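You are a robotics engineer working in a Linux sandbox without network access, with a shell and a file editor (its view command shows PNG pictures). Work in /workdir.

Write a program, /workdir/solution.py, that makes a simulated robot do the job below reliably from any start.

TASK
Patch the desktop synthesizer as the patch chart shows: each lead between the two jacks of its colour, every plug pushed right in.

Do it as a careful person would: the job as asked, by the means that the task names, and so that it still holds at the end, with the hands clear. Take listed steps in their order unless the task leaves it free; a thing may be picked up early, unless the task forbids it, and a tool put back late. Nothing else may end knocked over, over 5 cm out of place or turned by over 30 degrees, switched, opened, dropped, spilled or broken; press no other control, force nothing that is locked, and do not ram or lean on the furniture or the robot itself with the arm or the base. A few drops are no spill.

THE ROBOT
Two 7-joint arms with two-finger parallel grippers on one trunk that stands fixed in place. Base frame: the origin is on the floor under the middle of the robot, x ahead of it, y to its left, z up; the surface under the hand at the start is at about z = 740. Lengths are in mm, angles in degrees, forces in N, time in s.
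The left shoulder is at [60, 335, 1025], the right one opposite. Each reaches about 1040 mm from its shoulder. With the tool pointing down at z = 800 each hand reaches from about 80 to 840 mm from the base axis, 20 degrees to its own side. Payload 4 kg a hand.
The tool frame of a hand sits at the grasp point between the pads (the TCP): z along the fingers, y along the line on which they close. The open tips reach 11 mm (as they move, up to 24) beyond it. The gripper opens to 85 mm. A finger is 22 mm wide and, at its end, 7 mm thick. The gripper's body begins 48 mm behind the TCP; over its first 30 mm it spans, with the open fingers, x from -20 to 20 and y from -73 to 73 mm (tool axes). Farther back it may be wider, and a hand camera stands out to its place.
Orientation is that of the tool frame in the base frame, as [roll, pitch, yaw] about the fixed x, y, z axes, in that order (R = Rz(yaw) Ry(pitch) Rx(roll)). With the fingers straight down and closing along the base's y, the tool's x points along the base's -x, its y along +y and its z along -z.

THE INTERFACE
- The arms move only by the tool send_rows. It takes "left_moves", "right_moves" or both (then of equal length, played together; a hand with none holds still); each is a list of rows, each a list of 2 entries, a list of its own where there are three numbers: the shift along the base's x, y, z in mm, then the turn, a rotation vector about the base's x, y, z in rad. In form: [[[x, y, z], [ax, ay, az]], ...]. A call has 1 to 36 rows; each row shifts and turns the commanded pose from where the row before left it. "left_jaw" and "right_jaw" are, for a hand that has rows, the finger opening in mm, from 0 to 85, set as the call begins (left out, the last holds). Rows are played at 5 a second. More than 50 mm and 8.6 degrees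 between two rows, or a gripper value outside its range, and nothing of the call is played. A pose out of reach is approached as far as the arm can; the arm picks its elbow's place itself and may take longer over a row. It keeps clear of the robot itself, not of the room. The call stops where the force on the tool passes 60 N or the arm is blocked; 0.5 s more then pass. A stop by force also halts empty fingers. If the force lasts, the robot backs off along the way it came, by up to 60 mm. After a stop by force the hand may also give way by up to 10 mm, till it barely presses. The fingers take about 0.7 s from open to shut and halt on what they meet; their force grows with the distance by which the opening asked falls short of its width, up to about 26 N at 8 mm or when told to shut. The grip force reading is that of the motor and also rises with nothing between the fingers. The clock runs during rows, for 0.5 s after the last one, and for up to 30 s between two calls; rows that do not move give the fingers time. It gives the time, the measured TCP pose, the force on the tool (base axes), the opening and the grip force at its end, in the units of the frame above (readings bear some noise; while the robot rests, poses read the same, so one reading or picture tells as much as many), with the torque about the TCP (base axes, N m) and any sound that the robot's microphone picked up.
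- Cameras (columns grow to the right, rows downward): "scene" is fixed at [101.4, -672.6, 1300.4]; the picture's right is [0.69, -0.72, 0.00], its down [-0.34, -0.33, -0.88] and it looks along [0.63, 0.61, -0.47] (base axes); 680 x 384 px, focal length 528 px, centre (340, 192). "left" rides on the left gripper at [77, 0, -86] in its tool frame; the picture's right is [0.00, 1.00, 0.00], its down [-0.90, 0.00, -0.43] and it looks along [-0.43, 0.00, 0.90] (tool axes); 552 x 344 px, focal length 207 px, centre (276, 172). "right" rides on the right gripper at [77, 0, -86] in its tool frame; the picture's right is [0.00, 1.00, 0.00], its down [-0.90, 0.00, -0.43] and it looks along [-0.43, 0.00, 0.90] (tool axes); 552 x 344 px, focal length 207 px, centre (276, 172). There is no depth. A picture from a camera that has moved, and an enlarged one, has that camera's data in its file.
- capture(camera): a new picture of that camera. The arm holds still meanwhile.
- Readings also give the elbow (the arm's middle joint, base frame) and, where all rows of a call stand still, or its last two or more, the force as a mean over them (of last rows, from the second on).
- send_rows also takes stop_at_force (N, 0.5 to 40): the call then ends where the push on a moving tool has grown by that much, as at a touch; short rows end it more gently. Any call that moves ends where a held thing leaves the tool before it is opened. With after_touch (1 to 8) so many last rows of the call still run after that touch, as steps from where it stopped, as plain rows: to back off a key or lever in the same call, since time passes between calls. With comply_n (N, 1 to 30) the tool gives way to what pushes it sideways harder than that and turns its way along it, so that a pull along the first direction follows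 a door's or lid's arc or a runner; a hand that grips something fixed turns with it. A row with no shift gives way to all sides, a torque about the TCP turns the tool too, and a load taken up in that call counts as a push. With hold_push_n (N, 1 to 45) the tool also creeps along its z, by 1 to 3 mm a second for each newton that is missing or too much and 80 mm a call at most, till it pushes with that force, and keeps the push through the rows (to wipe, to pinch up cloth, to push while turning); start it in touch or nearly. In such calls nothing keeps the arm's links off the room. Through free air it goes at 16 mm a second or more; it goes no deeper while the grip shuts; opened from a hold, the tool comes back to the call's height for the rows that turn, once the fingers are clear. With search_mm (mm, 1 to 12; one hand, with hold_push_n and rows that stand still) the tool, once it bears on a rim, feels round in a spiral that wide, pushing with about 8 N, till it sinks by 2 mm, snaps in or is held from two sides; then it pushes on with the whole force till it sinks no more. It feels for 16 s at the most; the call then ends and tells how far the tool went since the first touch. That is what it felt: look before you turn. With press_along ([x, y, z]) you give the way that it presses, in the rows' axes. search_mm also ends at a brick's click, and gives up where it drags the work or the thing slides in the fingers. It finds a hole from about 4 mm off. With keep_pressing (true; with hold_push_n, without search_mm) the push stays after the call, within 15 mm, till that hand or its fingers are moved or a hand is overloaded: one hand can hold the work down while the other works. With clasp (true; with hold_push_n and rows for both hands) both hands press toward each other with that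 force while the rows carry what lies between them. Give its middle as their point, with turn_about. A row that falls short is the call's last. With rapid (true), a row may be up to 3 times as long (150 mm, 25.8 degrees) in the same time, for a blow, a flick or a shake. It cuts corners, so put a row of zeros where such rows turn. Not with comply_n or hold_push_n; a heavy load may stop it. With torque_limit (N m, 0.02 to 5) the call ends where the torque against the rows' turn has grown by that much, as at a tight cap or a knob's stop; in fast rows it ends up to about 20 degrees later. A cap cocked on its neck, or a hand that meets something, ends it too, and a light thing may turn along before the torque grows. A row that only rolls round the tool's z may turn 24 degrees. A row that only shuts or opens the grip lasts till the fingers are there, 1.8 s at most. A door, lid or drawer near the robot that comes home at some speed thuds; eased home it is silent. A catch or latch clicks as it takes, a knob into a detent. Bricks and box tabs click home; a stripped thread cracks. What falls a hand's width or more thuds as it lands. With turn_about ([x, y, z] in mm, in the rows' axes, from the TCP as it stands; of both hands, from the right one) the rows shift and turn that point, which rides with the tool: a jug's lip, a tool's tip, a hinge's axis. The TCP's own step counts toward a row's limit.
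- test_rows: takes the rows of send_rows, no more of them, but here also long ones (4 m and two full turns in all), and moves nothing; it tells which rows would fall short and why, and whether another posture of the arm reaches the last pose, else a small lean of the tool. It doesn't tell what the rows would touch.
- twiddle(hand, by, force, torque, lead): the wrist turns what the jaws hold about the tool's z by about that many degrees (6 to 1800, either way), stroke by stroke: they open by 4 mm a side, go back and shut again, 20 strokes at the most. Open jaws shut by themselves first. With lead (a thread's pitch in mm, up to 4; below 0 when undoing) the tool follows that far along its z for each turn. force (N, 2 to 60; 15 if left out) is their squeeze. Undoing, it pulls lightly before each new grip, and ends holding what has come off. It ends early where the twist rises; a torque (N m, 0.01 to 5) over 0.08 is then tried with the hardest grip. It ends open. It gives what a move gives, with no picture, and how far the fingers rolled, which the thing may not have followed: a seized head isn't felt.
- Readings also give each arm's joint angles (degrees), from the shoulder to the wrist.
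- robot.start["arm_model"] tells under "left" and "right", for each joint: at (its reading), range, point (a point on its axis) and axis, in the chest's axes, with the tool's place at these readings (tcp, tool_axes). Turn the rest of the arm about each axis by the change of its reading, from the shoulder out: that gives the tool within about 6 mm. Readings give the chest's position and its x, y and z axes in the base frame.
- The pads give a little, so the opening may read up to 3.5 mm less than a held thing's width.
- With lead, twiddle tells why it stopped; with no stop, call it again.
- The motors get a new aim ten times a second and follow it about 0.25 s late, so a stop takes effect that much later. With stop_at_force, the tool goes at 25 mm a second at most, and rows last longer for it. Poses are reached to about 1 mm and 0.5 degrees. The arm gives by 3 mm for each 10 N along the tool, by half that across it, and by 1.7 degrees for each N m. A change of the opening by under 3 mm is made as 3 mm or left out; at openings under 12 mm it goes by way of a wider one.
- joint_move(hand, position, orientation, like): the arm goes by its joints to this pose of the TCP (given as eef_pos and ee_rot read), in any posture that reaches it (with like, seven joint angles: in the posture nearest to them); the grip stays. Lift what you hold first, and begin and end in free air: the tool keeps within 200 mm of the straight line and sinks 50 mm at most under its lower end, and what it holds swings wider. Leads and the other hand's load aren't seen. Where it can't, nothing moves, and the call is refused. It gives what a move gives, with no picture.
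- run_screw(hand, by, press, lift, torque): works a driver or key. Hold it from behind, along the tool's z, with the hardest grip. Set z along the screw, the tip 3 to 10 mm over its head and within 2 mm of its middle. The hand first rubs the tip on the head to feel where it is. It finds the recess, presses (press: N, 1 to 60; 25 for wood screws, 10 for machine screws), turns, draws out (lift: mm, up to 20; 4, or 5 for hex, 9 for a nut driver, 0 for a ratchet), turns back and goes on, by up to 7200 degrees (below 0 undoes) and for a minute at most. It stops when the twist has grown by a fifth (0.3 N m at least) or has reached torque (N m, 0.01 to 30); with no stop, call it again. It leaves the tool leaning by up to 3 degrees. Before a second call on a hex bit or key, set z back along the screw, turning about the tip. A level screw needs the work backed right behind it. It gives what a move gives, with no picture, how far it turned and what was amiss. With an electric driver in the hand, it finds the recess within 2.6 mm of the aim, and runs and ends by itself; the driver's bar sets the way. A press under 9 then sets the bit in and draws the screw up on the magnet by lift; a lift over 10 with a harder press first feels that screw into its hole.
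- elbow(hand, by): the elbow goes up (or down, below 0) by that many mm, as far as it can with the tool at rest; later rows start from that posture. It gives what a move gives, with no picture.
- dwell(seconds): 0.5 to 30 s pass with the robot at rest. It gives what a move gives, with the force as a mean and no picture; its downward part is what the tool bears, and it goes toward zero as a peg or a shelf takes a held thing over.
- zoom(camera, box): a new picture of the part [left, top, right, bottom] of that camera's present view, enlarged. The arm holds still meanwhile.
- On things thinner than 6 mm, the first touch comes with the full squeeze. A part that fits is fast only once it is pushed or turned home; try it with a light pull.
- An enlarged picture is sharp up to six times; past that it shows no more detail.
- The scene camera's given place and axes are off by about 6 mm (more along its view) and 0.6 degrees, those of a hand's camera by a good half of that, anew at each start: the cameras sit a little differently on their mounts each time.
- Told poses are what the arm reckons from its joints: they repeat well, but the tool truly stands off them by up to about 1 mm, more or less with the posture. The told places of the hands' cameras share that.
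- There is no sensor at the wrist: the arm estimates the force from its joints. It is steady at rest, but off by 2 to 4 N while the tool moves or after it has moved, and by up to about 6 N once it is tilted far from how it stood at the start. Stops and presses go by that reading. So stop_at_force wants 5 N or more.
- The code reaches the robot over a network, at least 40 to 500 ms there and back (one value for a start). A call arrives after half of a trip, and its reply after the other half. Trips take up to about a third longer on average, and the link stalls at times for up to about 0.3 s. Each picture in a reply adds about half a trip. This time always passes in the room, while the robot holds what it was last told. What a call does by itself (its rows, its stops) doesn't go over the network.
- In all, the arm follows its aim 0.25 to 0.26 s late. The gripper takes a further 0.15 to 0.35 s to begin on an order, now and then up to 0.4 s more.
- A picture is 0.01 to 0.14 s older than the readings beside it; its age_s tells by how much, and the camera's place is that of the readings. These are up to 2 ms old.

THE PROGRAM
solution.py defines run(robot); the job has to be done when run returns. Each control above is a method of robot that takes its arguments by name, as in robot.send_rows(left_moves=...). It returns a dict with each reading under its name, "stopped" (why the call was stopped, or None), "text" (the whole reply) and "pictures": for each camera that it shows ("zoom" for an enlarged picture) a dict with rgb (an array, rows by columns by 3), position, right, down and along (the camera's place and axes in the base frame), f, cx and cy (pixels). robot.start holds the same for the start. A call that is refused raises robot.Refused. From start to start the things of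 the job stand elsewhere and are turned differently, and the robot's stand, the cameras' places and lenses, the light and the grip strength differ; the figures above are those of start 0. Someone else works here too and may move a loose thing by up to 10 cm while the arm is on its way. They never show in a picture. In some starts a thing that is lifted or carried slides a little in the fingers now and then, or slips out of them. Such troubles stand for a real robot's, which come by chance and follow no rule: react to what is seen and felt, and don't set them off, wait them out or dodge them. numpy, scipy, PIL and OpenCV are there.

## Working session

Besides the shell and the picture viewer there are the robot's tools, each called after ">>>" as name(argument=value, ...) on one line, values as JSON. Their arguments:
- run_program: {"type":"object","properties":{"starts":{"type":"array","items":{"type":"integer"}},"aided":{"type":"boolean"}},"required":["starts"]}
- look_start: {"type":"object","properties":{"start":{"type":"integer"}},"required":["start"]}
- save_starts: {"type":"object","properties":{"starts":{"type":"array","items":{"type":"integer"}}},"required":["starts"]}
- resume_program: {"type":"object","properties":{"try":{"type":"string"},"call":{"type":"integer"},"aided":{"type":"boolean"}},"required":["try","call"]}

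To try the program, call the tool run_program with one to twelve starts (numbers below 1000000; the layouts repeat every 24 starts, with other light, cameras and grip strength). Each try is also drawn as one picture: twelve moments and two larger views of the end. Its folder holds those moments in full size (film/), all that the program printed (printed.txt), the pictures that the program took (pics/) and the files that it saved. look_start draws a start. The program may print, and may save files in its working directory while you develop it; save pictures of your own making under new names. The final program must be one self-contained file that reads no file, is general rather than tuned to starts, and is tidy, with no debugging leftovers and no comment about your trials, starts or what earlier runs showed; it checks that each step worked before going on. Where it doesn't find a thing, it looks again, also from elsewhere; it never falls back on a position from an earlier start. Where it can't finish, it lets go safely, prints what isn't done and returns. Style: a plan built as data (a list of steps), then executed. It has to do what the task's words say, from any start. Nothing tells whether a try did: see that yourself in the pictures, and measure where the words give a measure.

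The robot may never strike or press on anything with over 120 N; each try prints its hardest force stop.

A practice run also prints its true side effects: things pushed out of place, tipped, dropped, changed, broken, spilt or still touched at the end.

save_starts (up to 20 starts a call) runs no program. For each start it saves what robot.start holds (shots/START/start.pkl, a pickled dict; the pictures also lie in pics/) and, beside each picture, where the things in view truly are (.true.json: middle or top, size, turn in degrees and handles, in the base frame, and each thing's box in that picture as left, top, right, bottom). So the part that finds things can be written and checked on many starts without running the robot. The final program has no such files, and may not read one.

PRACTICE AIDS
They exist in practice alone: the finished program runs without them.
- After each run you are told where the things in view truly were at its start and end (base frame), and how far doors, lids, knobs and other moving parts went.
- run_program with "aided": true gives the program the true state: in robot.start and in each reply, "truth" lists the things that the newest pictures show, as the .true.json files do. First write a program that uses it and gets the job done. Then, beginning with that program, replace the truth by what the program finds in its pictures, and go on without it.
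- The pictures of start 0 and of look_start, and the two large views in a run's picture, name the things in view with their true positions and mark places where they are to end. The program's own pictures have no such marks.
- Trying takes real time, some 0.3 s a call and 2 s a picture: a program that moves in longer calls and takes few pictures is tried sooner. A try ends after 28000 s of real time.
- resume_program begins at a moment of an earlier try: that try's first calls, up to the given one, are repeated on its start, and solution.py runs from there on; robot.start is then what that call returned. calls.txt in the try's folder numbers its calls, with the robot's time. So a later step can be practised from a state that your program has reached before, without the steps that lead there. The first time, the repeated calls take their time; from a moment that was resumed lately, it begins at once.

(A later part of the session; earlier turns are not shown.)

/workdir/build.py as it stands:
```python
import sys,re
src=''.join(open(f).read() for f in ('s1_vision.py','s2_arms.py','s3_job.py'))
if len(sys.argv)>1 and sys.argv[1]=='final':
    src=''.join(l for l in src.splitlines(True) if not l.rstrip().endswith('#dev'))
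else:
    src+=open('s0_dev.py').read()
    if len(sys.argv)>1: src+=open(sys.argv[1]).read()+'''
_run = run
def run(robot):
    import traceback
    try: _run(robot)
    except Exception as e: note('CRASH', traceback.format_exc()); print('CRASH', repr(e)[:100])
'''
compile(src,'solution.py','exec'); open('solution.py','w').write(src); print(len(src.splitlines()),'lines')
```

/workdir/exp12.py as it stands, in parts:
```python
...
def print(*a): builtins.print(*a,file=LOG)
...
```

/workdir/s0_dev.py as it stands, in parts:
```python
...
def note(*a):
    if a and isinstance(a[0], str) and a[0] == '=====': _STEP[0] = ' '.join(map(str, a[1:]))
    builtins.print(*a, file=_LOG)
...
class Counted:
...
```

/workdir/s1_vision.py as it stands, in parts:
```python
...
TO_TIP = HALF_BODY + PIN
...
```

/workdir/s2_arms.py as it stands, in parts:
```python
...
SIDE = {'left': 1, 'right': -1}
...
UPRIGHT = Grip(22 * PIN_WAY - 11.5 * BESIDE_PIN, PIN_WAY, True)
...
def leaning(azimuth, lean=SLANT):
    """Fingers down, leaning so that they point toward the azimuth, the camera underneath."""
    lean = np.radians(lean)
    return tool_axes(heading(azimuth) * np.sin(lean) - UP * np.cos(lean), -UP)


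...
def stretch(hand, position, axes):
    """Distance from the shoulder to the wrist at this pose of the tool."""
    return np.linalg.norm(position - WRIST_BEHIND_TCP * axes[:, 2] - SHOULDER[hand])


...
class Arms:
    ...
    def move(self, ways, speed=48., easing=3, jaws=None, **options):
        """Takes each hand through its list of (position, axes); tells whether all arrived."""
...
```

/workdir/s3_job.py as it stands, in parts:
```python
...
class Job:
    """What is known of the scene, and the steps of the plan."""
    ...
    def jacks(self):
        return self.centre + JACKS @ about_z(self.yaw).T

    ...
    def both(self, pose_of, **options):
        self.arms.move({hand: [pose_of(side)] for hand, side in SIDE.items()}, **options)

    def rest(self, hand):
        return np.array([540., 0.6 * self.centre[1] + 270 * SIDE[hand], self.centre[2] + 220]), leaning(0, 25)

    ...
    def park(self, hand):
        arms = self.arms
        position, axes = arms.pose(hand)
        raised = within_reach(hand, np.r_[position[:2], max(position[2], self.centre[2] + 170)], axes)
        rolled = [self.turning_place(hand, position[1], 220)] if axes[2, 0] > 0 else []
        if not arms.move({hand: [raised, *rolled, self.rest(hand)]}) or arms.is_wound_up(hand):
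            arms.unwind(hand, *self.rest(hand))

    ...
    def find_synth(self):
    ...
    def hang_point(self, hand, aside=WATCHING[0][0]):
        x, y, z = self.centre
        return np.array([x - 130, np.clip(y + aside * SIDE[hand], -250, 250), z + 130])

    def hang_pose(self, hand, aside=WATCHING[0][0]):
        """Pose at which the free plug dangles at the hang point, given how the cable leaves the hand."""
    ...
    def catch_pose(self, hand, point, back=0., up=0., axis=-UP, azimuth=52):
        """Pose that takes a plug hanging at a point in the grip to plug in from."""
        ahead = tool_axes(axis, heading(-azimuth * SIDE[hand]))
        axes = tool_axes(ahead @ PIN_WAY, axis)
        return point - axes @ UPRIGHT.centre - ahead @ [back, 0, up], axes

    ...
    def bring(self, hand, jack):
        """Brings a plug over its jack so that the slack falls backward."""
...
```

>>> run_program(starts=[312,315,317,320,321,324,325,327,329,331,333,334])

```text
start 312: the program ran to its end; ended at 690 s after 361 calls; force stops 0; side effects: none; picture: runs/055_start312/film.png
truly, at the start (base frame, mm): red synth lead middle [660.0, -328.0, 756.0]; red patch plug middle [640.0, -220.0, 760.0], turned -178.0 degrees; red patch plug middle [678.0, -220.0, 760.0], turned 0.0 degrees; blue synth lead middle [730.0, 365.0, 756.0]; blue patch plug middle [712.0, 256.0, 760.0], turned 178.0 degrees; blue patch plug middle [750.0, 257.0, 760.0], turned 2.0 degrees; yellow synth lead middle [812.0, -327.0, 756.0]; yellow patch plug middle [792.0, -219.0, 760.0], turned -178.0 degrees; yellow patch plug middle [830.0, -219.0, 760.0], turned 0.0 degrees; green synth lead middle [578.0, 363.0, 756.0]; green patch plug middle [560.0, 255.0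, 760.0], turned 178.0 degrees; green patch plug middle [598.0, 255.0, 760.0], turned 3.0 degrees; orange synth lead middle [806.0, 365.0, 756.0]; orange patch plug middle [788.0, 257.0, 760.0], turned 179.0 degrees; orange patch plug middle [826.0, 257.0, 760.0], turned 3.0 degrees; purple synth lead middle [736.0, -328.0, 756.0]
truly, at the end (base frame, mm): red synth lead middle [687.0, 32.0, 830.0]; red patch plug middle [683.0, -35.0, 809.0], turned 17.0 degrees; red patch plug middle [634.0, 105.0, 809.0], turned 179.0 degrees; blue synth lead middle [698.0, -46.0, 841.0]; blue patch plug middle [684.0, -104.0, 809.0], turned 178.0 degrees; blue patch plug middle [635.0, -35.0, 809.0], turned -21.0 degrees; yellow synth lead middle [698.0, 94.0, 828.0]; yellow patch plug middle [682.0, 106.0, 810.0], turned 0.0 degrees; yellow patch plug middle [634.0, 140.0, 809.0], turned -175.0 degrees; green synth lead middle [679.0, 108.0, 840.0]; green patch plug middle [683.0, 35.0, 809.0], turned -169.0 degrees; green patch plug middle [633.0, 175.0, 809.0], turned -16.0 degrees; orange synth lead middle [708.0, 7.0, 853.0]; orange patch plug middle [635.0, 35.0, 809.0], turned 3.0 degrees; orange patch plug middle [684.0, -69.0, 809.0], turned 153.0 degrees; purple synth lead middle [693.0, -74.0, 830.0]
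All leads are patched.

start 315: the program ran to its end; ended at 706 s after 337 calls; force stops 0; side effects: none; picture: runs/055_start315/film.png
truly, at the start (base frame, mm): red synth lead middle [644.0, -258.0, 756.0]; red patch plug middle [626.0, -150.0, 760.0], turned -179.0 degrees; red patch plug middle [664.0, -150.0, 760.0], turned -1.0 degrees; blue synth lead middle [724.0, 434.0, 756.0]; blue patch plug middle [704.0, 326.0, 760.0], turned 177.0 degrees; blue patch plug middle [742.0, 326.0, 760.0], turned 1.0 degrees; yellow synth lead middle [797.0, -259.0, 756.0]; yellow patch plug middle [778.0, -151.0, 760.0], turned -179.0 degrees; yellow patch plug middle [816.0, -151.0, 760.0], turned -1.0 degrees; green synth lead middle [572.0, 435.0, 756.0]; green patch plug middle [552.0, 327.0, 760.0], turned 177.0 degrees; green patch plug middle [590.0, 326.0, 760.0], turned 2.0 degrees; orange synth lead middle [800.0, 434.0, 756.0]; orange patch plug middle [780.0, 325.0, 760.0], turned 178.0 degrees; orange patch plug middle [818.0, 325.0, 760.0], turned 2.0 degrees; purple synth lead middle [721.0, -259.0, 756.0]
truly, at the end (base frame, mm): red synth lead middle [678.0, 101.0, 831.0]; red patch plug middle [672.0, 35.0, 809.0], turned 20.0 degrees; red patch plug middle [624.0, 176.0, 809.0], turned -177.0 degrees; blue synth lead middle [683.0, 33.0, 837.0]; blue patch plug middle [671.0, -35.0, 809.0], turned -159.0 degrees; blue patch plug middle [624.0, 36.0, 809.0], turned -19.0 degrees; yellow synth lead middle [688.0, 169.0, 831.0]; yellow patch plug middle [672.0, 176.0, 809.0], turned 18.0 degrees; yellow patch plug middle [625.0, 211.0, 809.0], turned 166.0 degrees; green synth lead middle [699.0, 186.0, 837.0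]; green patch plug middle [672.0, 105.0, 809.0], turned -177.0 degrees; green patch plug middle [625.0, 246.0, 809.0], turned -16.0 degrees; orange synth lead middle [692.0, 79.0, 857.0]; orange patch plug middle [624.0, 106.0, 809.0], turned -16.0 degrees; orange patch plug middle [672.0, 0.0, 809.0], turned -166.0 degrees; purple synth lead middle [682.0, -7.0, 830.0]
Setback: a hand did not get where it was sent
Setback: a hand did not get where it was sent
All leads are patched.

start 317: the program ran to its end; ended at 672 s after 358 calls; force stops 0; side effects: none; picture: runs/055_start317/film.png
truly, at the start (base frame, mm): red synth lead middle [648.0, -310.0, 756.0]; red patch plug middle [629.0, -202.0, 760.0], turned -179.0 degrees; red patch plug middle [667.0, -202.0, 760.0], turned -1.0 degrees; blue synth lead middle [724.0, 382.0, 756.0]; blue patch plug middle [705.0, 274.0, 760.0], turned 178.0 degrees; blue patch plug middle [743.0, 274.0, 760.0], turned 1.0 degrees; yellow synth lead middle [800.0, -310.0, 756.0]; yellow patch plug middle [781.0, -202.0, 760.0], turned -179.0 degrees; yellow patch plug middle [819.0, -202.0, 760.0], turned -1.0 degrees; green synth lead middle [572.0, 382.0, 756.0]; green patch plug middle [553.0, 274.0, 760.0], turned 177.0 degrees; green patch plug middle [591.0, 274.0, 760.0], turned 2.0 degrees; orange synth lead middle [800.0, 382.0, 756.0]; orange patch plug middle [781.0, 274.0, 760.0], turned 178.0 degrees; orange patch plug middle [819.0, 274.0, 760.0], turned 2.0 degrees; purple synth lead middle [724.0, -310.0, 756.0]
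truly, at the end (base frame, mm): red synth lead middle [679.0, 50.0, 831.0]; red patch plug middle [674.0, -16.0, 809.0], turned 18.0 degrees; red patch plug middle [626.0, 124.0, 809.0], turned -177.0 degrees; blue synth lead middle [686.0, -15.0, 842.0]; blue patch plug middle [674.0, -86.0, 809.0], turned -151.0 degrees; blue patch plug middle [626.0, -16.0, 809.0], turned -20.0 degrees; yellow synth lead middle [691.0, 112.0, 827.0]; yellow patch plug middle [674.0, 124.0, 809.0], turned -1.0 degrees; yellow patch plug middle [626.0, 159.0, 809.0], turned 178.0 degrees; green synth lead middle [697.0, 136.0, 829.0]; green patch plug middle [674.0, 54.0, 809.0], turned -174.0 degrees; green patch plug middle [626.0, 194.0, 809.0], turned -18.0 degrees; orange synth lead middle [693.0, 28.0, 855.0]; orange patch plug middle [626.0, 54.0, 809.0], turned -14.0 degrees; orange patch plug middle [674.0, -51.0, 810.0], turned -155.0 degrees; purple synth lead middle [684.0, -58.0, 832.0]
All leads are patched.

start 320: the program ran to its end; ended at 672 s after 376 calls; force stops 0; side effects: patch white b does not stay where it was left; picture: runs/055_start320/film.png
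truly, at the start (base frame, mm): red synth lead middle [648.0, -126.0, 756.0]; red patch plug middle [634.0, -17.0, 760.0], turned 179.0 degrees; red patch plug middle [672.0, -18.0, 760.0], turned -3.0 degrees; blue synth lead middle [755.0, 563.0, 756.0]; blue patch plug middle [731.0, 455.0, 760.0], turned 175.0 degrees; blue patch plug middle [769.0, 454.0, 760.0], turned -1.0 degrees; yellow synth lead middle [800.0, -132.0, 756.0]; yellow patch plug middle [786.0, -24.0, 760.0], turned 179.0 degrees; yellow patch plug middle [824.0, -25.0, 760.0], turned -3.0 degrees; green synth lead middle [603.0, 569.0, 756.0]; green patch plug middle [579.0, 462.0, 760.0], turned 175.0 degrees; green patch plug middle [617.0, 460.0, 760.0], turned 0.0 degrees; orange synth lead middle [831.0, 559.0, 756.0]; orange patch plug middle [807.0, 452.0, 760.0], turned 176.0 degrees; orange patch plug middle [845.0, 450.0, 760.0], turned -1.0 degrees; purple synth lead middle [724.0, -129.0, 756.0]
truly, at the end (base frame, mm): red synth lead middle [696.0, 230.0, 836.0]; red patch plug middle [687.0, 166.0, 809.0], turned 17.0 degrees; red patch plug middle [645.0, 309.0, 809.0], turned -178.0 degrees; blue synth lead middle [704.0, 156.0, 834.0]; blue patch plug middle [684.0, 96.0, 809.0], turned -146.0 degrees; blue patch plug middle [639.0, 169.0, 809.0], turned -42.0 degrees; yellow synth lead middle [718.0, 324.0, 840.0]; yellow patch plug middle [693.0, 306.0, 809.0], turned 55.0 degrees; yellow patch plug middle [647.0, 344.0, 809.0], turned -171.0 degrees; green synth lead middle [723.0, 319.0, 856.0]; green patch plug middle [690.0, 237.0, 809.0], turned 179.0 degrees; green patch plug middle [648.0, 379.0, 809.0], turned -21.0 degrees; orange synth lead middle [709.0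, 208.0, 857.0]; orange patch plug middle [642.0, 239.0, 809.0], turned -25.0 degrees; orange patch plug middle [685.0, 132.0, 809.0], turned 177.0 degrees; purple synth lead middle [694.0, 126.0, 832.0]
Setback: a hand did not get where it was sent
Setback: a hand did not get where it was sent
Setback: a hand did not get where it was sent
Setback: a hand did not get where it was sent
Setback: a hand did not get where it was sent
Setback: a hand did not get where it was sent
Setback: a hand did not get where it was sent
Setback: a hand did not get where it was sent
Setback: a hand did not get where it was sent
Not done: white

start 321: the program ran to its end; ended at 726 s after 335 calls; force stops 0; side effects: none; picture: runs/055_start321/film.png
truly, at the start (base frame, mm): red synth lead middle [663.0, -301.0, 756.0]; red patch plug middle [644.0, -193.0, 760.0], turned -179.0 degrees; red patch plug middle [681.0, -193.0, 760.0], turned -1.0 degrees; blue synth lead middle [738.0, 392.0, 756.0]; blue patch plug middle [719.0, 283.0, 760.0], turned 179.0 degrees; blue patch plug middle [757.0, 283.0, 760.0], turned 1.0 degrees; yellow synth lead middle [815.0, -301.0, 756.0]; yellow patch plug middle [796.0, -193.0, 760.0], turned -179.0 degrees; yellow patch plug middle [833.0, -192.0, 760.0], turned -1.0 degrees; green synth lead middle [586.0, 392.0, 756.0]; green patch plug middle [567.0, 283.0, 760.0], turned 179.0 degrees; green patch plug middle [605.0, 283.0, 760.0], turned 1.0 degrees; orange synth lead middle [814.0, 392.0, 756.0]; orange patch plug middle [795.0, 284.0, 760.0], turned 179.0 degrees; orange patch plug middle [833.0, 284.0, 760.0], turned 1.0 degrees; purple synth lead middle [739.0, -301.0, 756.0]
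truly, at the end (base frame, mm): red synth lead middle [694.0, 59.0, 831.0]; red patch plug middle [688.0, -7.0, 809.0], turned 21.0 degrees; red patch plug middle [640.0, 133.0, 809.0], turned -178.0 degrees; blue synth lead middle [699.0, -3.0, 844.0]; blue patch plug middle [688.0, -77.0, 809.0], turned -160.0 degrees; blue patch plug middle [640.0, -7.0, 809.0], turned -19.0 degrees; yellow synth lead middle [709.0, 122.0, 829.0]; yellow patch plug middle [688.0, 133.0, 809.0], turned 18.0 degrees; yellow patch plug middle [640.0, 168.0, 809.0], turned 179.0 degrees; green synth lead middle [714.0, 140.0, 831.0]; green patch plug middle [688.0, 63.0, 809.0], turned 180.0 degrees; green patch plug middle [640.0, 203.0, 809.0], turned -22.0 degrees; orange synth lead middle [709.0, 36.0, 856.0]; orange patch plug middle [640.0, 63.0, 809.0], turned -17.0 degrees; orange patch plug middle [688.0, -42.0, 809.0], turned -171.0 degrees; purple synth lead middle [697.0, -47.0, 830.0]
All leads are patched.

start 324: the program ran to its end; ended at 599 s after 328 calls; force stops 0; side effects: none; picture: runs/055_start324/film.png
truly, at the start (base frame, mm): red synth lead middle [649.0, -312.0, 756.0]; red patch plug middle [629.0, -204.0, 760.0], turned -178.0 degrees; red patch plug middle [667.0, -204.0, 760.0], turned 0.0 degrees; blue synth lead middle [721.0, 381.0, 756.0]; blue patch plug middle [703.0, 272.0, 760.0], turned 178.0 degrees; blue patch plug middle [741.0, 272.0, 760.0], turned 2.0 degrees; yellow synth lead middle [801.0, -312.0, 756.0]; yellow patch plug middle [781.0, -204.0, 760.0], turned -178.0 degrees; yellow patch plug middle [819.0, -203.0, 760.0], turned -1.0 degrees; green synth lead middle [569.0, 380.0, 756.0];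 green patch plug middle [551.0, 271.0, 760.0], turned 178.0 degrees; green patch plug middle [589.0, 272.0, 760.0], turned 3.0 degrees; orange synth lead middle [797.0, 381.0, 756.0]; orange patch plug middle [779.0, 273.0, 760.0], turned 179.0 degrees; orange patch plug middle [817.0, 273.0, 760.0], turned 2.0 degrees; purple synth lead middle [725.0, -312.0, 756.0]
truly, at the end (base frame, mm): red synth lead middle [678.0, 46.0, 831.0]; red patch plug middle [673.0, -19.0, 809.0], turned 18.0 degrees; red patch plug middle [624.0, 121.0, 809.0], turned -178.0 degrees; blue synth lead middle [684.0, -20.0, 837.0]; blue patch plug middle [673.0, -89.0, 809.0], turned -151.0 degrees; blue patch plug middle [625.0, -19.0, 809.0], turned -21.0 degrees; yellow synth lead middle [686.0, 111.0, 830.0]; yellow patch plug middle [673.0, 122.0, 809.0], turned 43.0 degrees; yellow patch plug middle [624.0, 156.0, 809.0], turned 139.0 degrees; green synth lead middle [698.0, 134.0, 835.0]; green patch plug middle [673.0, 52.0, 809.0], turned -178.0 degrees; green patch plug middle [624.0, 191.0, 809.0], turned -18.0 degrees; orange synth lead middle [692.0, 27.0, 857.0]; orange patch plug middle [625.0, 51.0, 809.0], turned 3.0 degrees; orange patch plug middle [673.0, -53.0, 809.0], turned -164.0 degrees; purple synth lead middle [686.0, -60.0, 832.0]
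All leads are patched.

start 325: the program ran to its end; ended at 656 s after 357 calls; force stops 0; side effects: none; picture: runs/055_start325/film.png
truly, at the start (base frame, mm): red synth lead middle [663.0, -334.0, 756.0]; red patch plug middle [642.0, -226.0, 760.0], turned -178.0 degrees; red patch plug middle [680.0, -226.0, 760.0], turned 0.0 degrees; blue synth lead middle [727.0, 360.0, 756.0]; blue patch plug middle [710.0, 251.0, 760.0], turned 179.0 degrees; blue patch plug middle [748.0, 252.0, 760.0], turned 2.0 degrees; yellow synth lead middle [815.0, -332.0, 756.0]; yellow patch plug middle [794.0, -224.0, 760.0], turned -178.0 degrees; yellow patch plug middle [832.0, -223.0, 760.0], turned 0.0 degrees; green synth lead middle [575.0, 357.0, 756.0]; green patch plug middle [558.0, 249.0, 760.0], turned 178.0 degrees; green patch plug middle [596.0, 249.0, 760.0], turned 3.0 degrees; orange synth lead middle [803.0, 361.0, 756.0]; orange patch plug middle [786.0, 252.0, 760.0], turned 179.0 degrees; orange patch plug middle [824.0, 253.0, 760.0], turned 3.0 degrees; purple synth lead middle [739.0, -333.0, 756.0]
truly, at the end (base frame, mm): red synth lead middle [689.0, 26.0, 833.0]; red patch plug middle [684.0, -40.0, 809.0], turned 19.0 degrees; red patch plug middle [634.0, 99.0, 809.0], turned 158.0 degrees; blue synth lead middle [697.0, -39.0, 837.0]; blue patch plug middle [685.0, -110.0, 809.0], turned -145.0 degrees; blue patch plug middle [636.0, -41.0, 809.0], turned -20.0 degrees; yellow synth lead middle [701.0, 92.0, 831.0]; yellow patch plug middle [681.0, 100.0, 809.0], turned 21.0 degrees; yellow patch plug middle [633.0, 134.0, 809.0], turned -177.0 degrees; green synth lead middle [704.0, 114.0, 831.0];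 green patch plug middle [683.0, 30.0, 809.0], turned -178.0 degrees; green patch plug middle [632.0, 169.0, 809.0], turned -16.0 degrees; orange synth lead middle [706.0, 1.0, 857.0]; orange patch plug middle [635.0, 29.0, 809.0], turned -20.0 degrees; orange patch plug middle [685.0, -75.0, 809.0], turned 175.0 degrees; purple synth lead middle [697.0, -83.0, 829.0]
All leads are patched.

start 327: the program ran to its end; ended at 703 s after 354 calls; force stops 0; side effects: none; picture: runs/055_start327/film.png
truly, at the start (base frame, mm): red synth lead middle [660.0, -329.0, 756.0]; red patch plug middle [638.0, -221.0, 760.0], turned -177.0 degrees; red patch plug middle [676.0, -220.0, 760.0], turned 1.0 degrees; blue synth lead middle [715.0, 366.0, 756.0]; blue patch plug middle [699.0, 257.0, 760.0], turned 179.0 degrees; blue patch plug middle [737.0, 258.0, 760.0], turned 3.0 degrees; yellow synth lead middle [812.0, -324.0, 756.0]; yellow patch plug middle [790.0, -217.0, 760.0], turned -177.0 degrees; yellow patch plug middle [828.0, -216.0, 760.0], turned 1.0 degrees; green synth lead middle [563.0, 361.0, 756.0]; green patch plug middle [547.0, 252.0, 760.0], turned 179.0 degrees; green patch plug middle [585.0, 253.0, 760.0], turned 4.0 degrees; orange synth lead middle [791.0, 368.0, 756.0]; orange patch plug middle [775.0, 259.0, 760.0], turned -180.0 degrees; orange patch plug middle [813.0, 260.0, 760.0], turned 4.0 degrees; purple synth lead middle [736.0, -327.0, 756.0]
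truly, at the end (base frame, mm): red synth lead middle [681.0, 30.0, 833.0]; red patch plug middle [677.0, -35.0, 809.0], turned 12.0 degrees; red patch plug middle [625.0, 104.0, 809.0], turned 178.0 degrees; blue synth lead middle [686.0, -41.0, 837.0]; blue patch plug middle [679.0, -105.0, 809.0], turned -160.0 degrees; blue patch plug middle [629.0, -36.0, 809.0], turned -19.0 degrees; yellow synth lead middle [691.0, 95.0, 828.0]; yellow patch plug middle [673.0, 105.0, 809.0], turned 0.0 degrees; yellow patch plug middle [624.0, 139.0, 809.0], turned -180.0 degrees; green synth lead middle [697.0, 117.0, 831.0]; green patch plug middle [675.0, 35.0, 809.0], turned 178.0 degrees; green patch plug middle [622.0, 174.0, 809.0], turned -8.0 degrees; orange synth lead middle [696.0, 9.0, 853.0]; orange patch plug middle [627.0, 34.0, 809.0], turned -16.0 degrees; orange patch plug middle [678.0, -70.0, 809.0], turned -180.0 degrees; purple synth lead middle [680.0, -84.0, 832.0]
All leads are patched.

start 329: the program ran to its end; ended at 624 s after 266 calls; force stops 0; side effects: none; picture: runs/055_start329/film.png
truly, at the start (base frame, mm): red synth lead middle [643.0, -230.0, 756.0]; red patch plug middle [628.0, -121.0, 760.0], turned 179.0 degrees; red patch plug middle [666.0, -122.0, 760.0], turned -3.0 degrees; blue synth lead middle [744.0, 460.0, 756.0]; blue patch plug middle [721.0, 352.0, 760.0], turned 176.0 degrees; blue patch plug middle [759.0, 351.0, 760.0], turned -1.0 degrees; yellow synth lead middle [795.0, -235.0, 756.0]; yellow patch plug middle [780.0, -126.0, 760.0], turned 179.0 degrees; yellow patch plug middle [818.0, -128.0, 760.0], turned -3.0 degrees; green synth lead middle [592.0, 465.0, 756.0];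 green patch plug middle [569.0, 358.0, 760.0], turned 175.0 degrees; green patch plug middle [607.0, 356.0, 760.0], turned 0.0 degrees; orange synth lead middle [820.0, 457.0, 756.0]; orange patch plug middle [797.0, 350.0, 760.0], turned 176.0 degrees; orange patch plug middle [835.0, 348.0, 760.0], turned 0.0 degrees; purple synth lead middle [719.0, -232.0, 756.0]
truly, at the end (base frame, mm): red synth lead middle [686.0, 129.0, 835.0]; red patch plug middle [679.0, 63.0, 809.0], turned 18.0 degrees; red patch plug middle [636.0, 205.0, 809.0], turned 180.0 degrees; blue synth lead middle [507.0, 356.0, 686.0]; blue patch plug middle [489.0, 359.0, 516.0], turned 68.0 degrees; blue patch plug middle [638.0, 317.0, 760.0], turned 77.0 degrees; yellow synth lead middle [707.0, 202.0, 838.0]; yellow patch plug middle [684.0, 203.0, 809.0], turned 19.0 degrees; yellow patch plug middle [638.0, 240.0, 809.0], turned -175.0 degrees; green synth lead middle [711.0, 214.0, 875.0]; green patch plug middle [682.0, 133.0, 809.0], turned 180.0 degrees; green patch plug middle [639.0, 275.0, 809.0], turned -25.0 degrees; orange synth lead middle [830.0, 563.0, 749.0]; orange patch plug middle [917.0, 425.0, 747.0], turned -161.0 degrees; orange patch plug middle [669.0, 590.0, 746.0], turned 87.0 degrees; purple synth lead middle [677.0, 14.0, 833.0]
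Setback: the blue plug is no longer where it was seen
Setback: the blue lead was not found
Setback: the blue lead was not found
Setback: the blue lead was not found
Not done: white, orange, blue

start 331: the program ran to its end; ended at 677 s after 328 calls; force stops 0; side effects: none; picture: runs/055_start331/film.png
truly, at the start (base frame, mm): red synth lead middle [656.0, -316.0, 756.0]; red patch plug middle [640.0, -207.0, 760.0], turned 180.0 degrees; red patch plug middle [678.0, -208.0, 760.0], turned -3.0 degrees; blue synth lead middle [754.0, 374.0, 756.0]; blue patch plug middle [732.0, 267.0, 760.0], turned 176.0 degrees; blue patch plug middle [770.0, 265.0, 760.0], turned 0.0 degrees; yellow synth lead middle [808.0, -321.0, 756.0]; yellow patch plug middle [792.0, -212.0, 760.0], turned 179.0 degrees; yellow patch plug middle [830.0, -213.0, 760.0], turned -3.0 degrees; green synth lead middle [603.0, 379.0, 756.0]; green patch plug middle [580.0, 271.0, 760.0], turned 176.0 degrees; green patch plug middle [618.0, 270.0, 760.0], turned 1.0 degrees; orange synth lead middle [830.0, 372.0, 756.0]; orange patch plug middle [808.0, 264.0, 760.0], turned 177.0 degrees; orange patch plug middle [846.0, 263.0, 760.0], turned 0.0 degrees; purple synth lead middle [732.0, -318.0, 756.0]
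truly, at the end (base frame, mm): red synth lead middle [699.0, 43.0, 832.0]; red patch plug middle [691.0, -23.0, 809.0], turned 16.0 degrees; red patch plug middle [648.0, 119.0, 809.0], turned 161.0 degrees; blue synth lead middle [701.0, -28.0, 841.0]; blue patch plug middle [689.0, -93.0, 809.0], turned -156.0 degrees; blue patch plug middle [643.0, -21.0, 809.0], turned -22.0 degrees; yellow synth lead middle [715.0, 109.0, 831.0]; yellow patch plug middle [696.0, 117.0, 809.0], turned 24.0 degrees; yellow patch plug middle [649.0, 154.0, 809.0], turned 179.0 degrees; green synth lead middle [723.0, 126.0, 832.0]; green patch plug middle [694.0, 47.0, 809.0], turned -180.0 degrees; green patch plug middle [650.0, 189.0, 809.0], turned -18.0 degrees; orange synth lead middle [714.0, 19.0, 856.0]; orange patch plug middle [646.0, 49.0, 809.0], turned -19.0 degrees; orange patch plug middle [690.0, -58.0, 809.0], turned 176.0 degrees; purple synth lead middle [691.0, -71.0, 833.0]
All leads are patched.

start 333: the program ran to its end; ended at 691 s after 335 calls; force stops 0; side effects: none; picture: runs/055_start333/film.png
truly, at the start (base frame, mm): red synth lead middle [658.0, -330.0, 756.0]; red patch plug middle [636.0, -222.0, 760.0], turned -177.0 degrees; red patch plug middle [674.0, -221.0, 760.0], turned 1.0 degrees; blue synth lead middle [716.0, 364.0, 756.0]; blue patch plug middle [700.0, 256.0, 760.0], turned 179.0 degrees; blue patch plug middle [738.0, 257.0, 760.0], turned 3.0 degrees; yellow synth lead middle [810.0, -326.0, 756.0]; yellow patch plug middle [788.0, -218.0, 760.0], turned -177.0 degrees; yellow patch plug middle [826.0, -217.0, 760.0], turned 1.0 degrees; green synth lead middle [564.0, 360.0, 756.0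]; green patch plug middle [548.0, 252.0, 760.0], turned 179.0 degrees; green patch plug middle [586.0, 253.0, 760.0], turned 4.0 degrees; orange synth lead middle [792.0, 366.0, 756.0]; orange patch plug middle [776.0, 258.0, 760.0], turned 180.0 degrees; orange patch plug middle [814.0, 259.0, 760.0], turned 4.0 degrees; purple synth lead middle [734.0, -328.0, 756.0]
truly, at the end (base frame, mm): red synth lead middle [680.0, 30.0, 831.0]; red patch plug middle [676.0, -36.0, 809.0], turned 13.0 degrees; red patch plug middle [625.0, 103.0, 809.0], turned -177.0 degrees; blue synth lead middle [692.0, -40.0, 838.0]; blue patch plug middle [678.0, -106.0, 809.0], turned -148.0 degrees; blue patch plug middle [628.0, -37.0, 809.0], turned -39.0 degrees; yellow synth lead middle [689.0, 95.0, 833.0]; yellow patch plug middle [673.0, 104.0, 809.0], turned 16.0 degrees; yellow patch plug middle [624.0, 138.0, 809.0], turned 167.0 degrees; green synth lead middle [699.0, 119.0, 842.0]; green patch plug middle [675.0, 34.0, 809.0], turned -179.0 degrees; green patch plug middle [623.0, 173.0, 809.0], turned -17.0 degrees; orange synth lead middle [697.0, 7.0, 858.0]; orange patch plug middle [627.0, 33.0, 809.0], turned -18.0 degrees; orange patch plug middle [677.0, -71.0, 809.0], turned 178.0 degrees; purple synth lead middle [681.0, -86.0, 831.0]
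All leads are patched.

start 334: the program ran to its end; ended at 623 s after 330 calls; force stops 0; side effects: none; picture: runs/055_start334/film.png
truly, at the start (base frame, mm): red synth lead middle [639.0, -329.0, 756.0]; red patch plug middle [622.0, -221.0, 760.0], turned -180.0 degrees; red patch plug middle [660.0, -221.0, 760.0], turned -2.0 degrees; blue synth lead middle [728.0, 362.0, 756.0]; blue patch plug middle [707.0, 254.0, 760.0], turned 176.0 degrees; blue patch plug middle [745.0, 253.0, 760.0], turned 0.0 degrees; yellow synth lead middle [791.0, -332.0, 756.0]; yellow patch plug middle [774.0, -224.0, 760.0], turned -180.0 degrees; yellow patch plug middle [812.0, -224.0, 760.0], turned -2.0 degrees; green synth lead middle [576.0, 365.0, 756.0]; green patch plug middle [555.0, 257.0, 760.0], turned 176.0 degrees; green patch plug middle [593.0, 256.0, 760.0], turned 1.0 degrees; orange synth lead middle [804.0, 360.0, 756.0]; orange patch plug middle [783.0, 252.0, 760.0], turned 177.0 degrees; orange patch plug middle [821.0, 251.0, 760.0], turned 1.0 degrees; purple synth lead middle [715.0, -331.0, 756.0]
truly, at the end (base frame, mm): red synth lead middle [677.0, 30.0, 831.0]; red patch plug middle [670.0, -36.0, 809.0], turned 19.0 degrees; red patch plug middle [625.0, 105.0, 809.0], turned -177.0 degrees; blue synth lead middle [695.0, -43.0, 857.0]; blue patch plug middle [669.0, -106.0, 809.0], turned -153.0 degrees; blue patch plug middle [622.0, -35.0, 809.0], turned -27.0 degrees; yellow synth lead middle [692.0, 95.0, 831.0]; yellow patch plug middle [673.0, 104.0, 809.0], turned 19.0 degrees; yellow patch plug middle [626.0, 140.0, 809.0], turned -176.0 degrees; green synth lead middle [697.0, 116.0, 832.0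]; green patch plug middle [672.0, 34.0, 809.0], turned -178.0 degrees; green patch plug middle [626.0, 175.0, 809.0], turned -16.0 degrees; orange synth lead middle [692.0, -3.0, 857.0]; orange patch plug middle [624.0, 35.0, 809.0], turned -36.0 degrees; orange patch plug middle [670.0, -71.0, 809.0], turned -142.0 degrees; purple synth lead middle [679.0, -77.0, 830.0]
All leads are patched.
```

```bash
cd /workdir; ls runs/055_start320 runs/055_start320/pics | tail -12; tail -62 runs/055_start320/calls.txt | tr '\n' ';'; echo; tail -60 runs/055_start315/calls.txt | tr '\n' ';'; echo; tail -75 runs/055_start329/calls.txt | tr '\n' ';'; ls runs/055_start329/film
```

```text
402_zoom.json
402_zoom.png
403_zoom.json
403_zoom.png
406_zoom.json
406_zoom.png
407_zoom.json
407_zoom.png
410_zoom.json
410_zoom.png
411_zoom.json
411_zoom.png
315 575.7 s send_rows;316 578.1 s send_rows;317 578.1 s test_rows;318 583.7 s send_rows;319 583.7 s zoom;320 586.1 s send_rows;321 588.5 s send_rows;322 594.6 s send_rows;323 597.0 s send_rows;324 600.0 s dwell;325 600.1 s zoom;326 600.1 s zoom;327 601.7 s dwell;328 601.7 s zoom;329 601.8 s zoom;330 602.4 s test_rows;331 604.6 s send_rows;332 605.9 s send_rows;333 608.6 s send_rows;334 608.7 s zoom;335 608.7 s zoom;336 610.8 s send_rows;337 612.8 s send_rows;338 612.8 s zoom;339 612.9 s zoom;340 614.8 s send_rows;341 616.5 s send_rows;342 616.5 s zoom;343 616.6 s zoom;344 618.9 s send_rows;345 620.7 s send_rows;346 620.7 s zoom;347 620.8 s zoom;348 622.5 s send_rows;349 625.2 s send_rows;350 625.2 s zoom;351 625.3 s zoom;352 626.8 s send_rows;353 628.6 s send_rows;354 628.6 s zoom;355 628.7 s zoom;356 630.5 s send_rows;357 632.3 s send_rows;358 632.3 s zoom;359 632.4 s zoom;360 634.0 s send_rows;361 635.9 s send_rows;362 636.0 s zoom;363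 636.1 s zoom;364 638.5 s send_rows;365 641.0 s send_rows;366 641.0 s zoom;367 641.1 s zoom;368 642.8 s send_rows;369 645.1 s send_rows;370 646.2 s send_rows;371 651.8 s send_rows;372 654.1 s send_rows;373 662.5 s send_rows;374 663.4 s send_rows;375 669.7 s send_rows;376 671.9 s send_rows;
278 600.0 s send_rows;279 601.6 s send_rows;280 601.9 s zoom;281 603.4 s send_rows;282 609.2 s send_rows;283 611.5 s send_rows;284 611.8 s test_rows;285 617.5 s send_rows;286 617.8 s zoom;287 620.4 s send_rows;288 623.1 s send_rows;289 629.4 s send_rows;290 632.0 s send_rows;291 635.2 s dwell;292 635.5 s zoom;293 635.8 s zoom;294 637.7 s dwell;295 638.0 s zoom;296 638.4 s zoom;297 639.3 s test_rows;298 641.8 s send_rows;299 644.1 s send_rows;300 646.9 s send_rows;301 647.1 s zoom;302 647.5 s zoom;303 651.0 s send_rows;304 651.3 s zoom;305 655.3 s send_rows;306 657.5 s send_rows;307 659.1 s send_rows;308 659.4 s zoom;309 661.0 s send_rows;310 666.8 s send_rows;311 669.5 s send_rows;312 671.0 s send_rows;313 672.4 s send_rows;314 672.6 s zoom;315 673.0 s zoom;316 674.2 s send_rows;317 675.6 s send_rows;318 675.9 s zoom;319 676.3 s zoom;320 679.0 s send_rows;321 679.2 s zoom;322 682.9 s send_rows;323 685.0 s send_rows;324 686.4 s send_rows;325 686.7 s zoom;326 688.3 s send_rows;327 694.1 s send_rows;328 696.5 s send_rows;329 698.9 s send_rows;330 699.1 s zoom;331 699.5 s zoom;332 701.9 s send_rows;333 702.2 s zoom;334 702.6 s zoom;335 703.0 s zoom;336 703.4 s zoom;337 705.9 s send_rows;
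192 453.4 s send_rows;193 455.2 s send_rows;194 458.8 s send_rows;195 459.3 s zoom;196 460.0 s zoom;197 463.4 s send_rows;198 463.9 s zoom;199 468.1 s send_rows;200 470.5 s send_rows;201 472.4 s send_rows;202 472.8 s zoom;203 474.7 s send_rows;204 480.7 s send_rows;205 483.0 s send_rows;206 490.6 s joint_move;207 493.7 s send_rows;208 494.2 s zoom;209 497.4 s send_rows;210 498.8 s send_rows;211 501.0 s send_rows;212 502.1 s send_rows;213 505.4 s send_rows;214 507.8 s send_rows;215 509.7 s send_rows;216 510.1 s zoom;217 511.8 s send_rows;218 517.8 s send_rows;219 520.2 s send_rows;220 520.7 s test_rows;221 526.8 s send_rows;222 527.3 s zoom;223 533.9 s send_rows;224 535.4 s send_rows;225 539.9 s send_rows;226 540.4 s zoom;227 542.6 s zoom;228 547.6 s send_rows;229 550.1 s send_rows;230 550.6 s zoom;231 552.0 s zoom;232 554.9 s send_rows;233 557.1 s send_rows;234 557.6 s zoom;235 558.6 s zoom;236 561.4 s send_rows;237 562.9 s send_rows;238 564.5 s send_rows;239 568.9 s send_rows;240 569.3 s zoom;241 571.5 s zoom;242 576.4 s send_rows;243 579.0 s send_rows;244 579.5 s zoom;245 580.9 s zoom;246 583.8 s send_rows;247 586.0 s send_rows;248 586.4 s zoom;249 587.3 s zoom;250 590.1 s send_rows;251 591.7 s send_rows;252 593.2 s send_rows;253 597.6 s send_rows;254 598.1 s zoom;255 600.2 s zoom;256 605.1 s send_rows;257 608.2 s send_rows;258 608.7 s zoom;259 610.0 s zoom;260 613.8 s send_rows;261 616.0 s send_rows;262 616.5 s zoom;263 617.5 s zoom;264 620.2 s send_rows;265 621.8 s send_rows;266 623.3 s send_rows;00_0s.png
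01_30s.png
02_62s.png
03_86s.png
04_116s.png
05_159s.png
06_220s.png
07_273s.png
08_342s.png
09_425s.png
10_527s.png
11_624s.png
```

View /workdir/runs/055_start320/film.png

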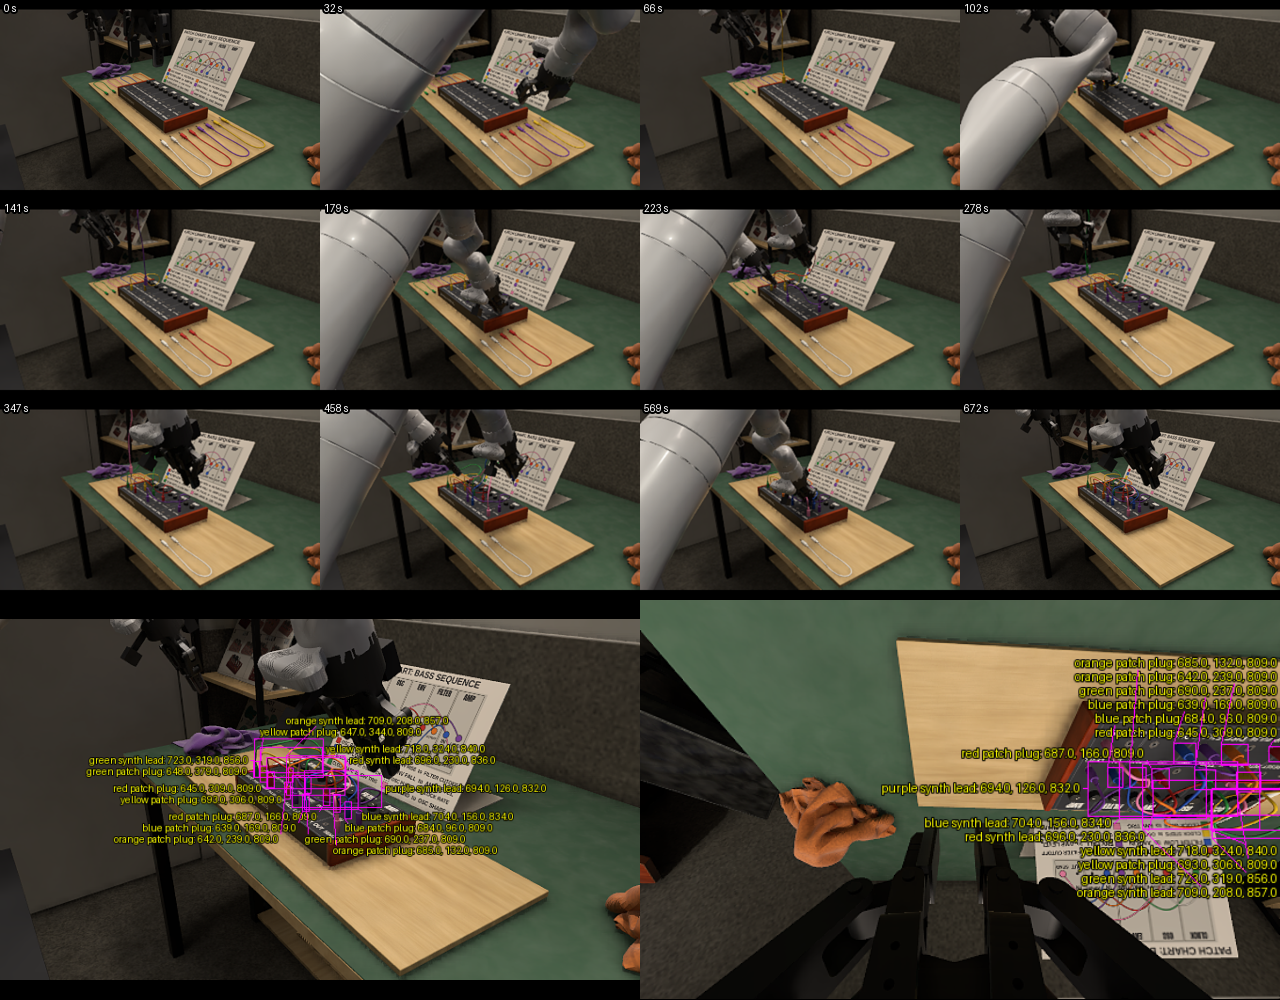

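View /workdir/runs/055_start329/film.png

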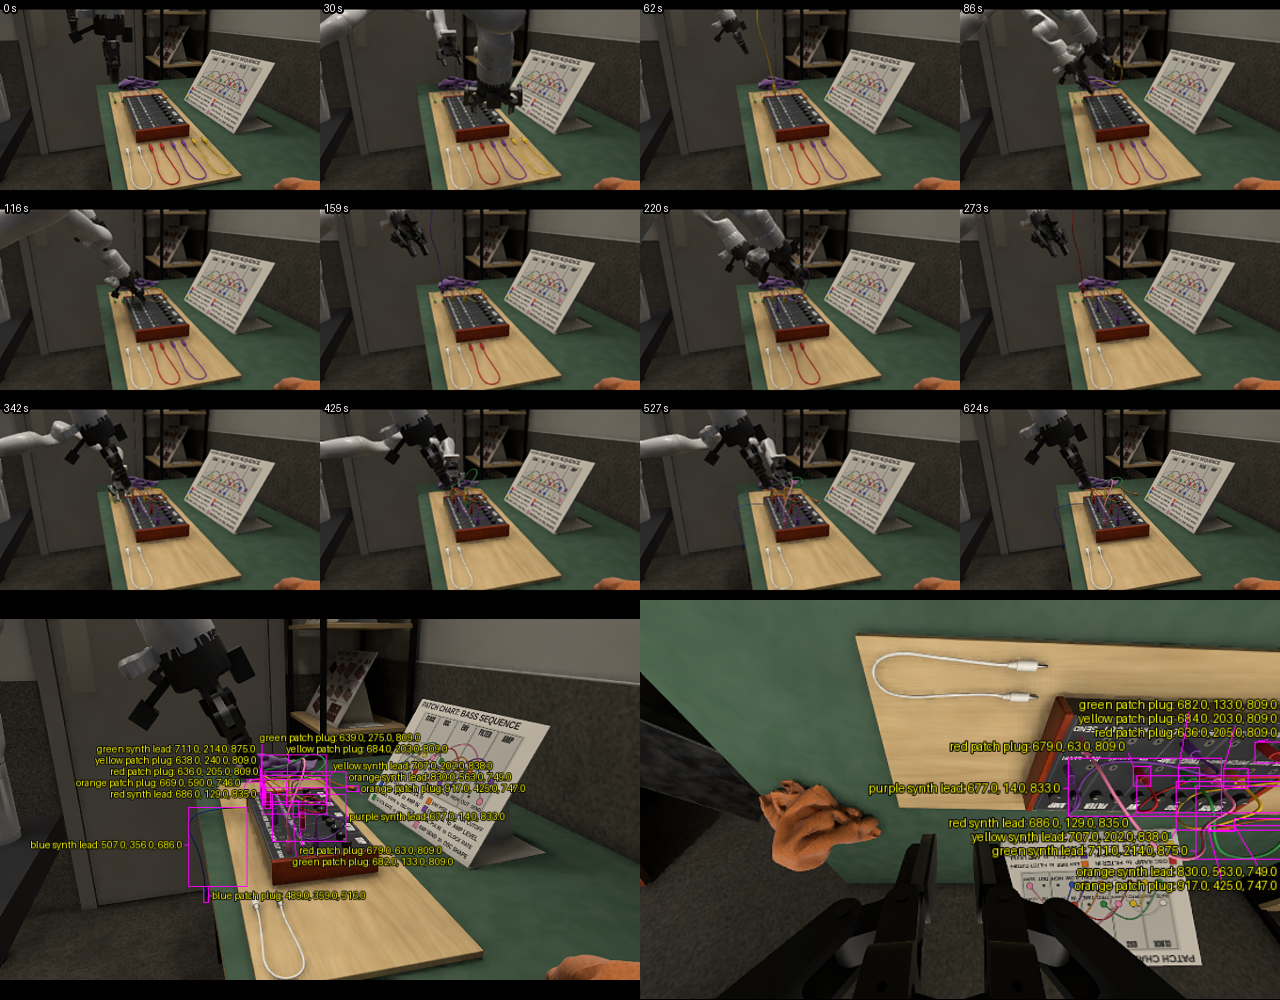

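```bash
cd /workdir && cat > e62.py <<'E'

def _over(self, hand, jack, offset, grip=None):
    grip = grip or self.held[hand]
    tip = grip.centre + TO_TIP * grip.axis
    for turn in range(self.least if jack - 10 in self.plugged else 20, 51, 5):
        axes = leaning(-turn * SIDE[hand], np.degrees(np.arctan2(grip.axis[0], grip.axis[2])))
        if stretch(hand, self.jacks[jack] - axes @ tip, axes) < 690:
            break
    return self.jacks[jack] + offset - axes @ tip, axes
Job.over = _over
def run(robot):
    job = Job(Counted(robot)); arms = job.arms
    job.find_synth(); job.patch = {'white': [3, 10]}; job.lead = 'white'; job.plugged = {0: 0}
    for job.least in (40, 30):
        note('=====', job.least)
        job.held = {'left': UPRIGHT, 'right': UPRIGHT}
        arms.move({'right': [job.hang_pose('right')], 'left': [job.rest('left')]}, jaws={'left': 12, 'right': 12})
        arms.move({'left': [job.catch_pose('left', job.hang_point('right'), 95, 100), job.catch_pose('left', job.hang_point('right'))]})
        job.both(job.ready_pose, easing=5)
        for hand, jack in (('right', 3), ('left', 10)):
            try: job.bring(hand, jack)
            except Trouble: note('STUCK', hand)
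            del job.held[hand]; job.park(hand)
E
python3 build.py e62.py; ls runs/055_start329; python3 - <<'E'
from PIL import Image
import glob
fs=sorted(glob.glob('/workdir/runs/055_start329/pics/*.png'))
print([f.split('/')[-1][:-4] for f in fs[-46:]])
a=[Image.open(f'/workdir/runs/055_start329/film/{n}.png').convert('RGB').crop((200,100,480,280)).resize((560,360)) for n in ('08_342s','09_425s','10_527s')]
o=Image.new('RGB',(1680,360+4*175))
for i,m in enumerate(a): o.paste(m,(560*i,0))
for i,f in enumerate(fs[-40:-16]): o.paste(Image.open(f).convert('RGB').resize((280,175)),(280*(i%6),360+175*(i//6)))
o.save('/workdir/v/a.png')
E
```

```text
1426 lines
calls.txt
film
film.png
pics
printed.txt
solution.py
['151_zoom', '154_zoom', '158_zoom', '164_zoom', '168_zoom', '175_zoom', '182_zoom', '183_zoom', '186_zoom', '187_zoom', '192_zoom', '193_zoom', '195_zoom', '200_zoom', '205_zoom', '210_zoom', '217_zoom', '223_zoom', '224_zoom', '227_zoom', '228_zoom', '233_zoom', '234_zoom', '236_zoom', '241_zoom', '247_zoom', '256_zoom', '263_zoom', '267_zoom', '268_zoom', '271_zoom', '272_zoom', '276_zoom', '277_zoom', '282_zoom', '283_zoom', '286_zoom', '287_zoom', '291_zoom', '292_zoom', '297_zoom', '298_zoom', '301_zoom', '302_zoom', '305_zoom', '306_zoom']
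```

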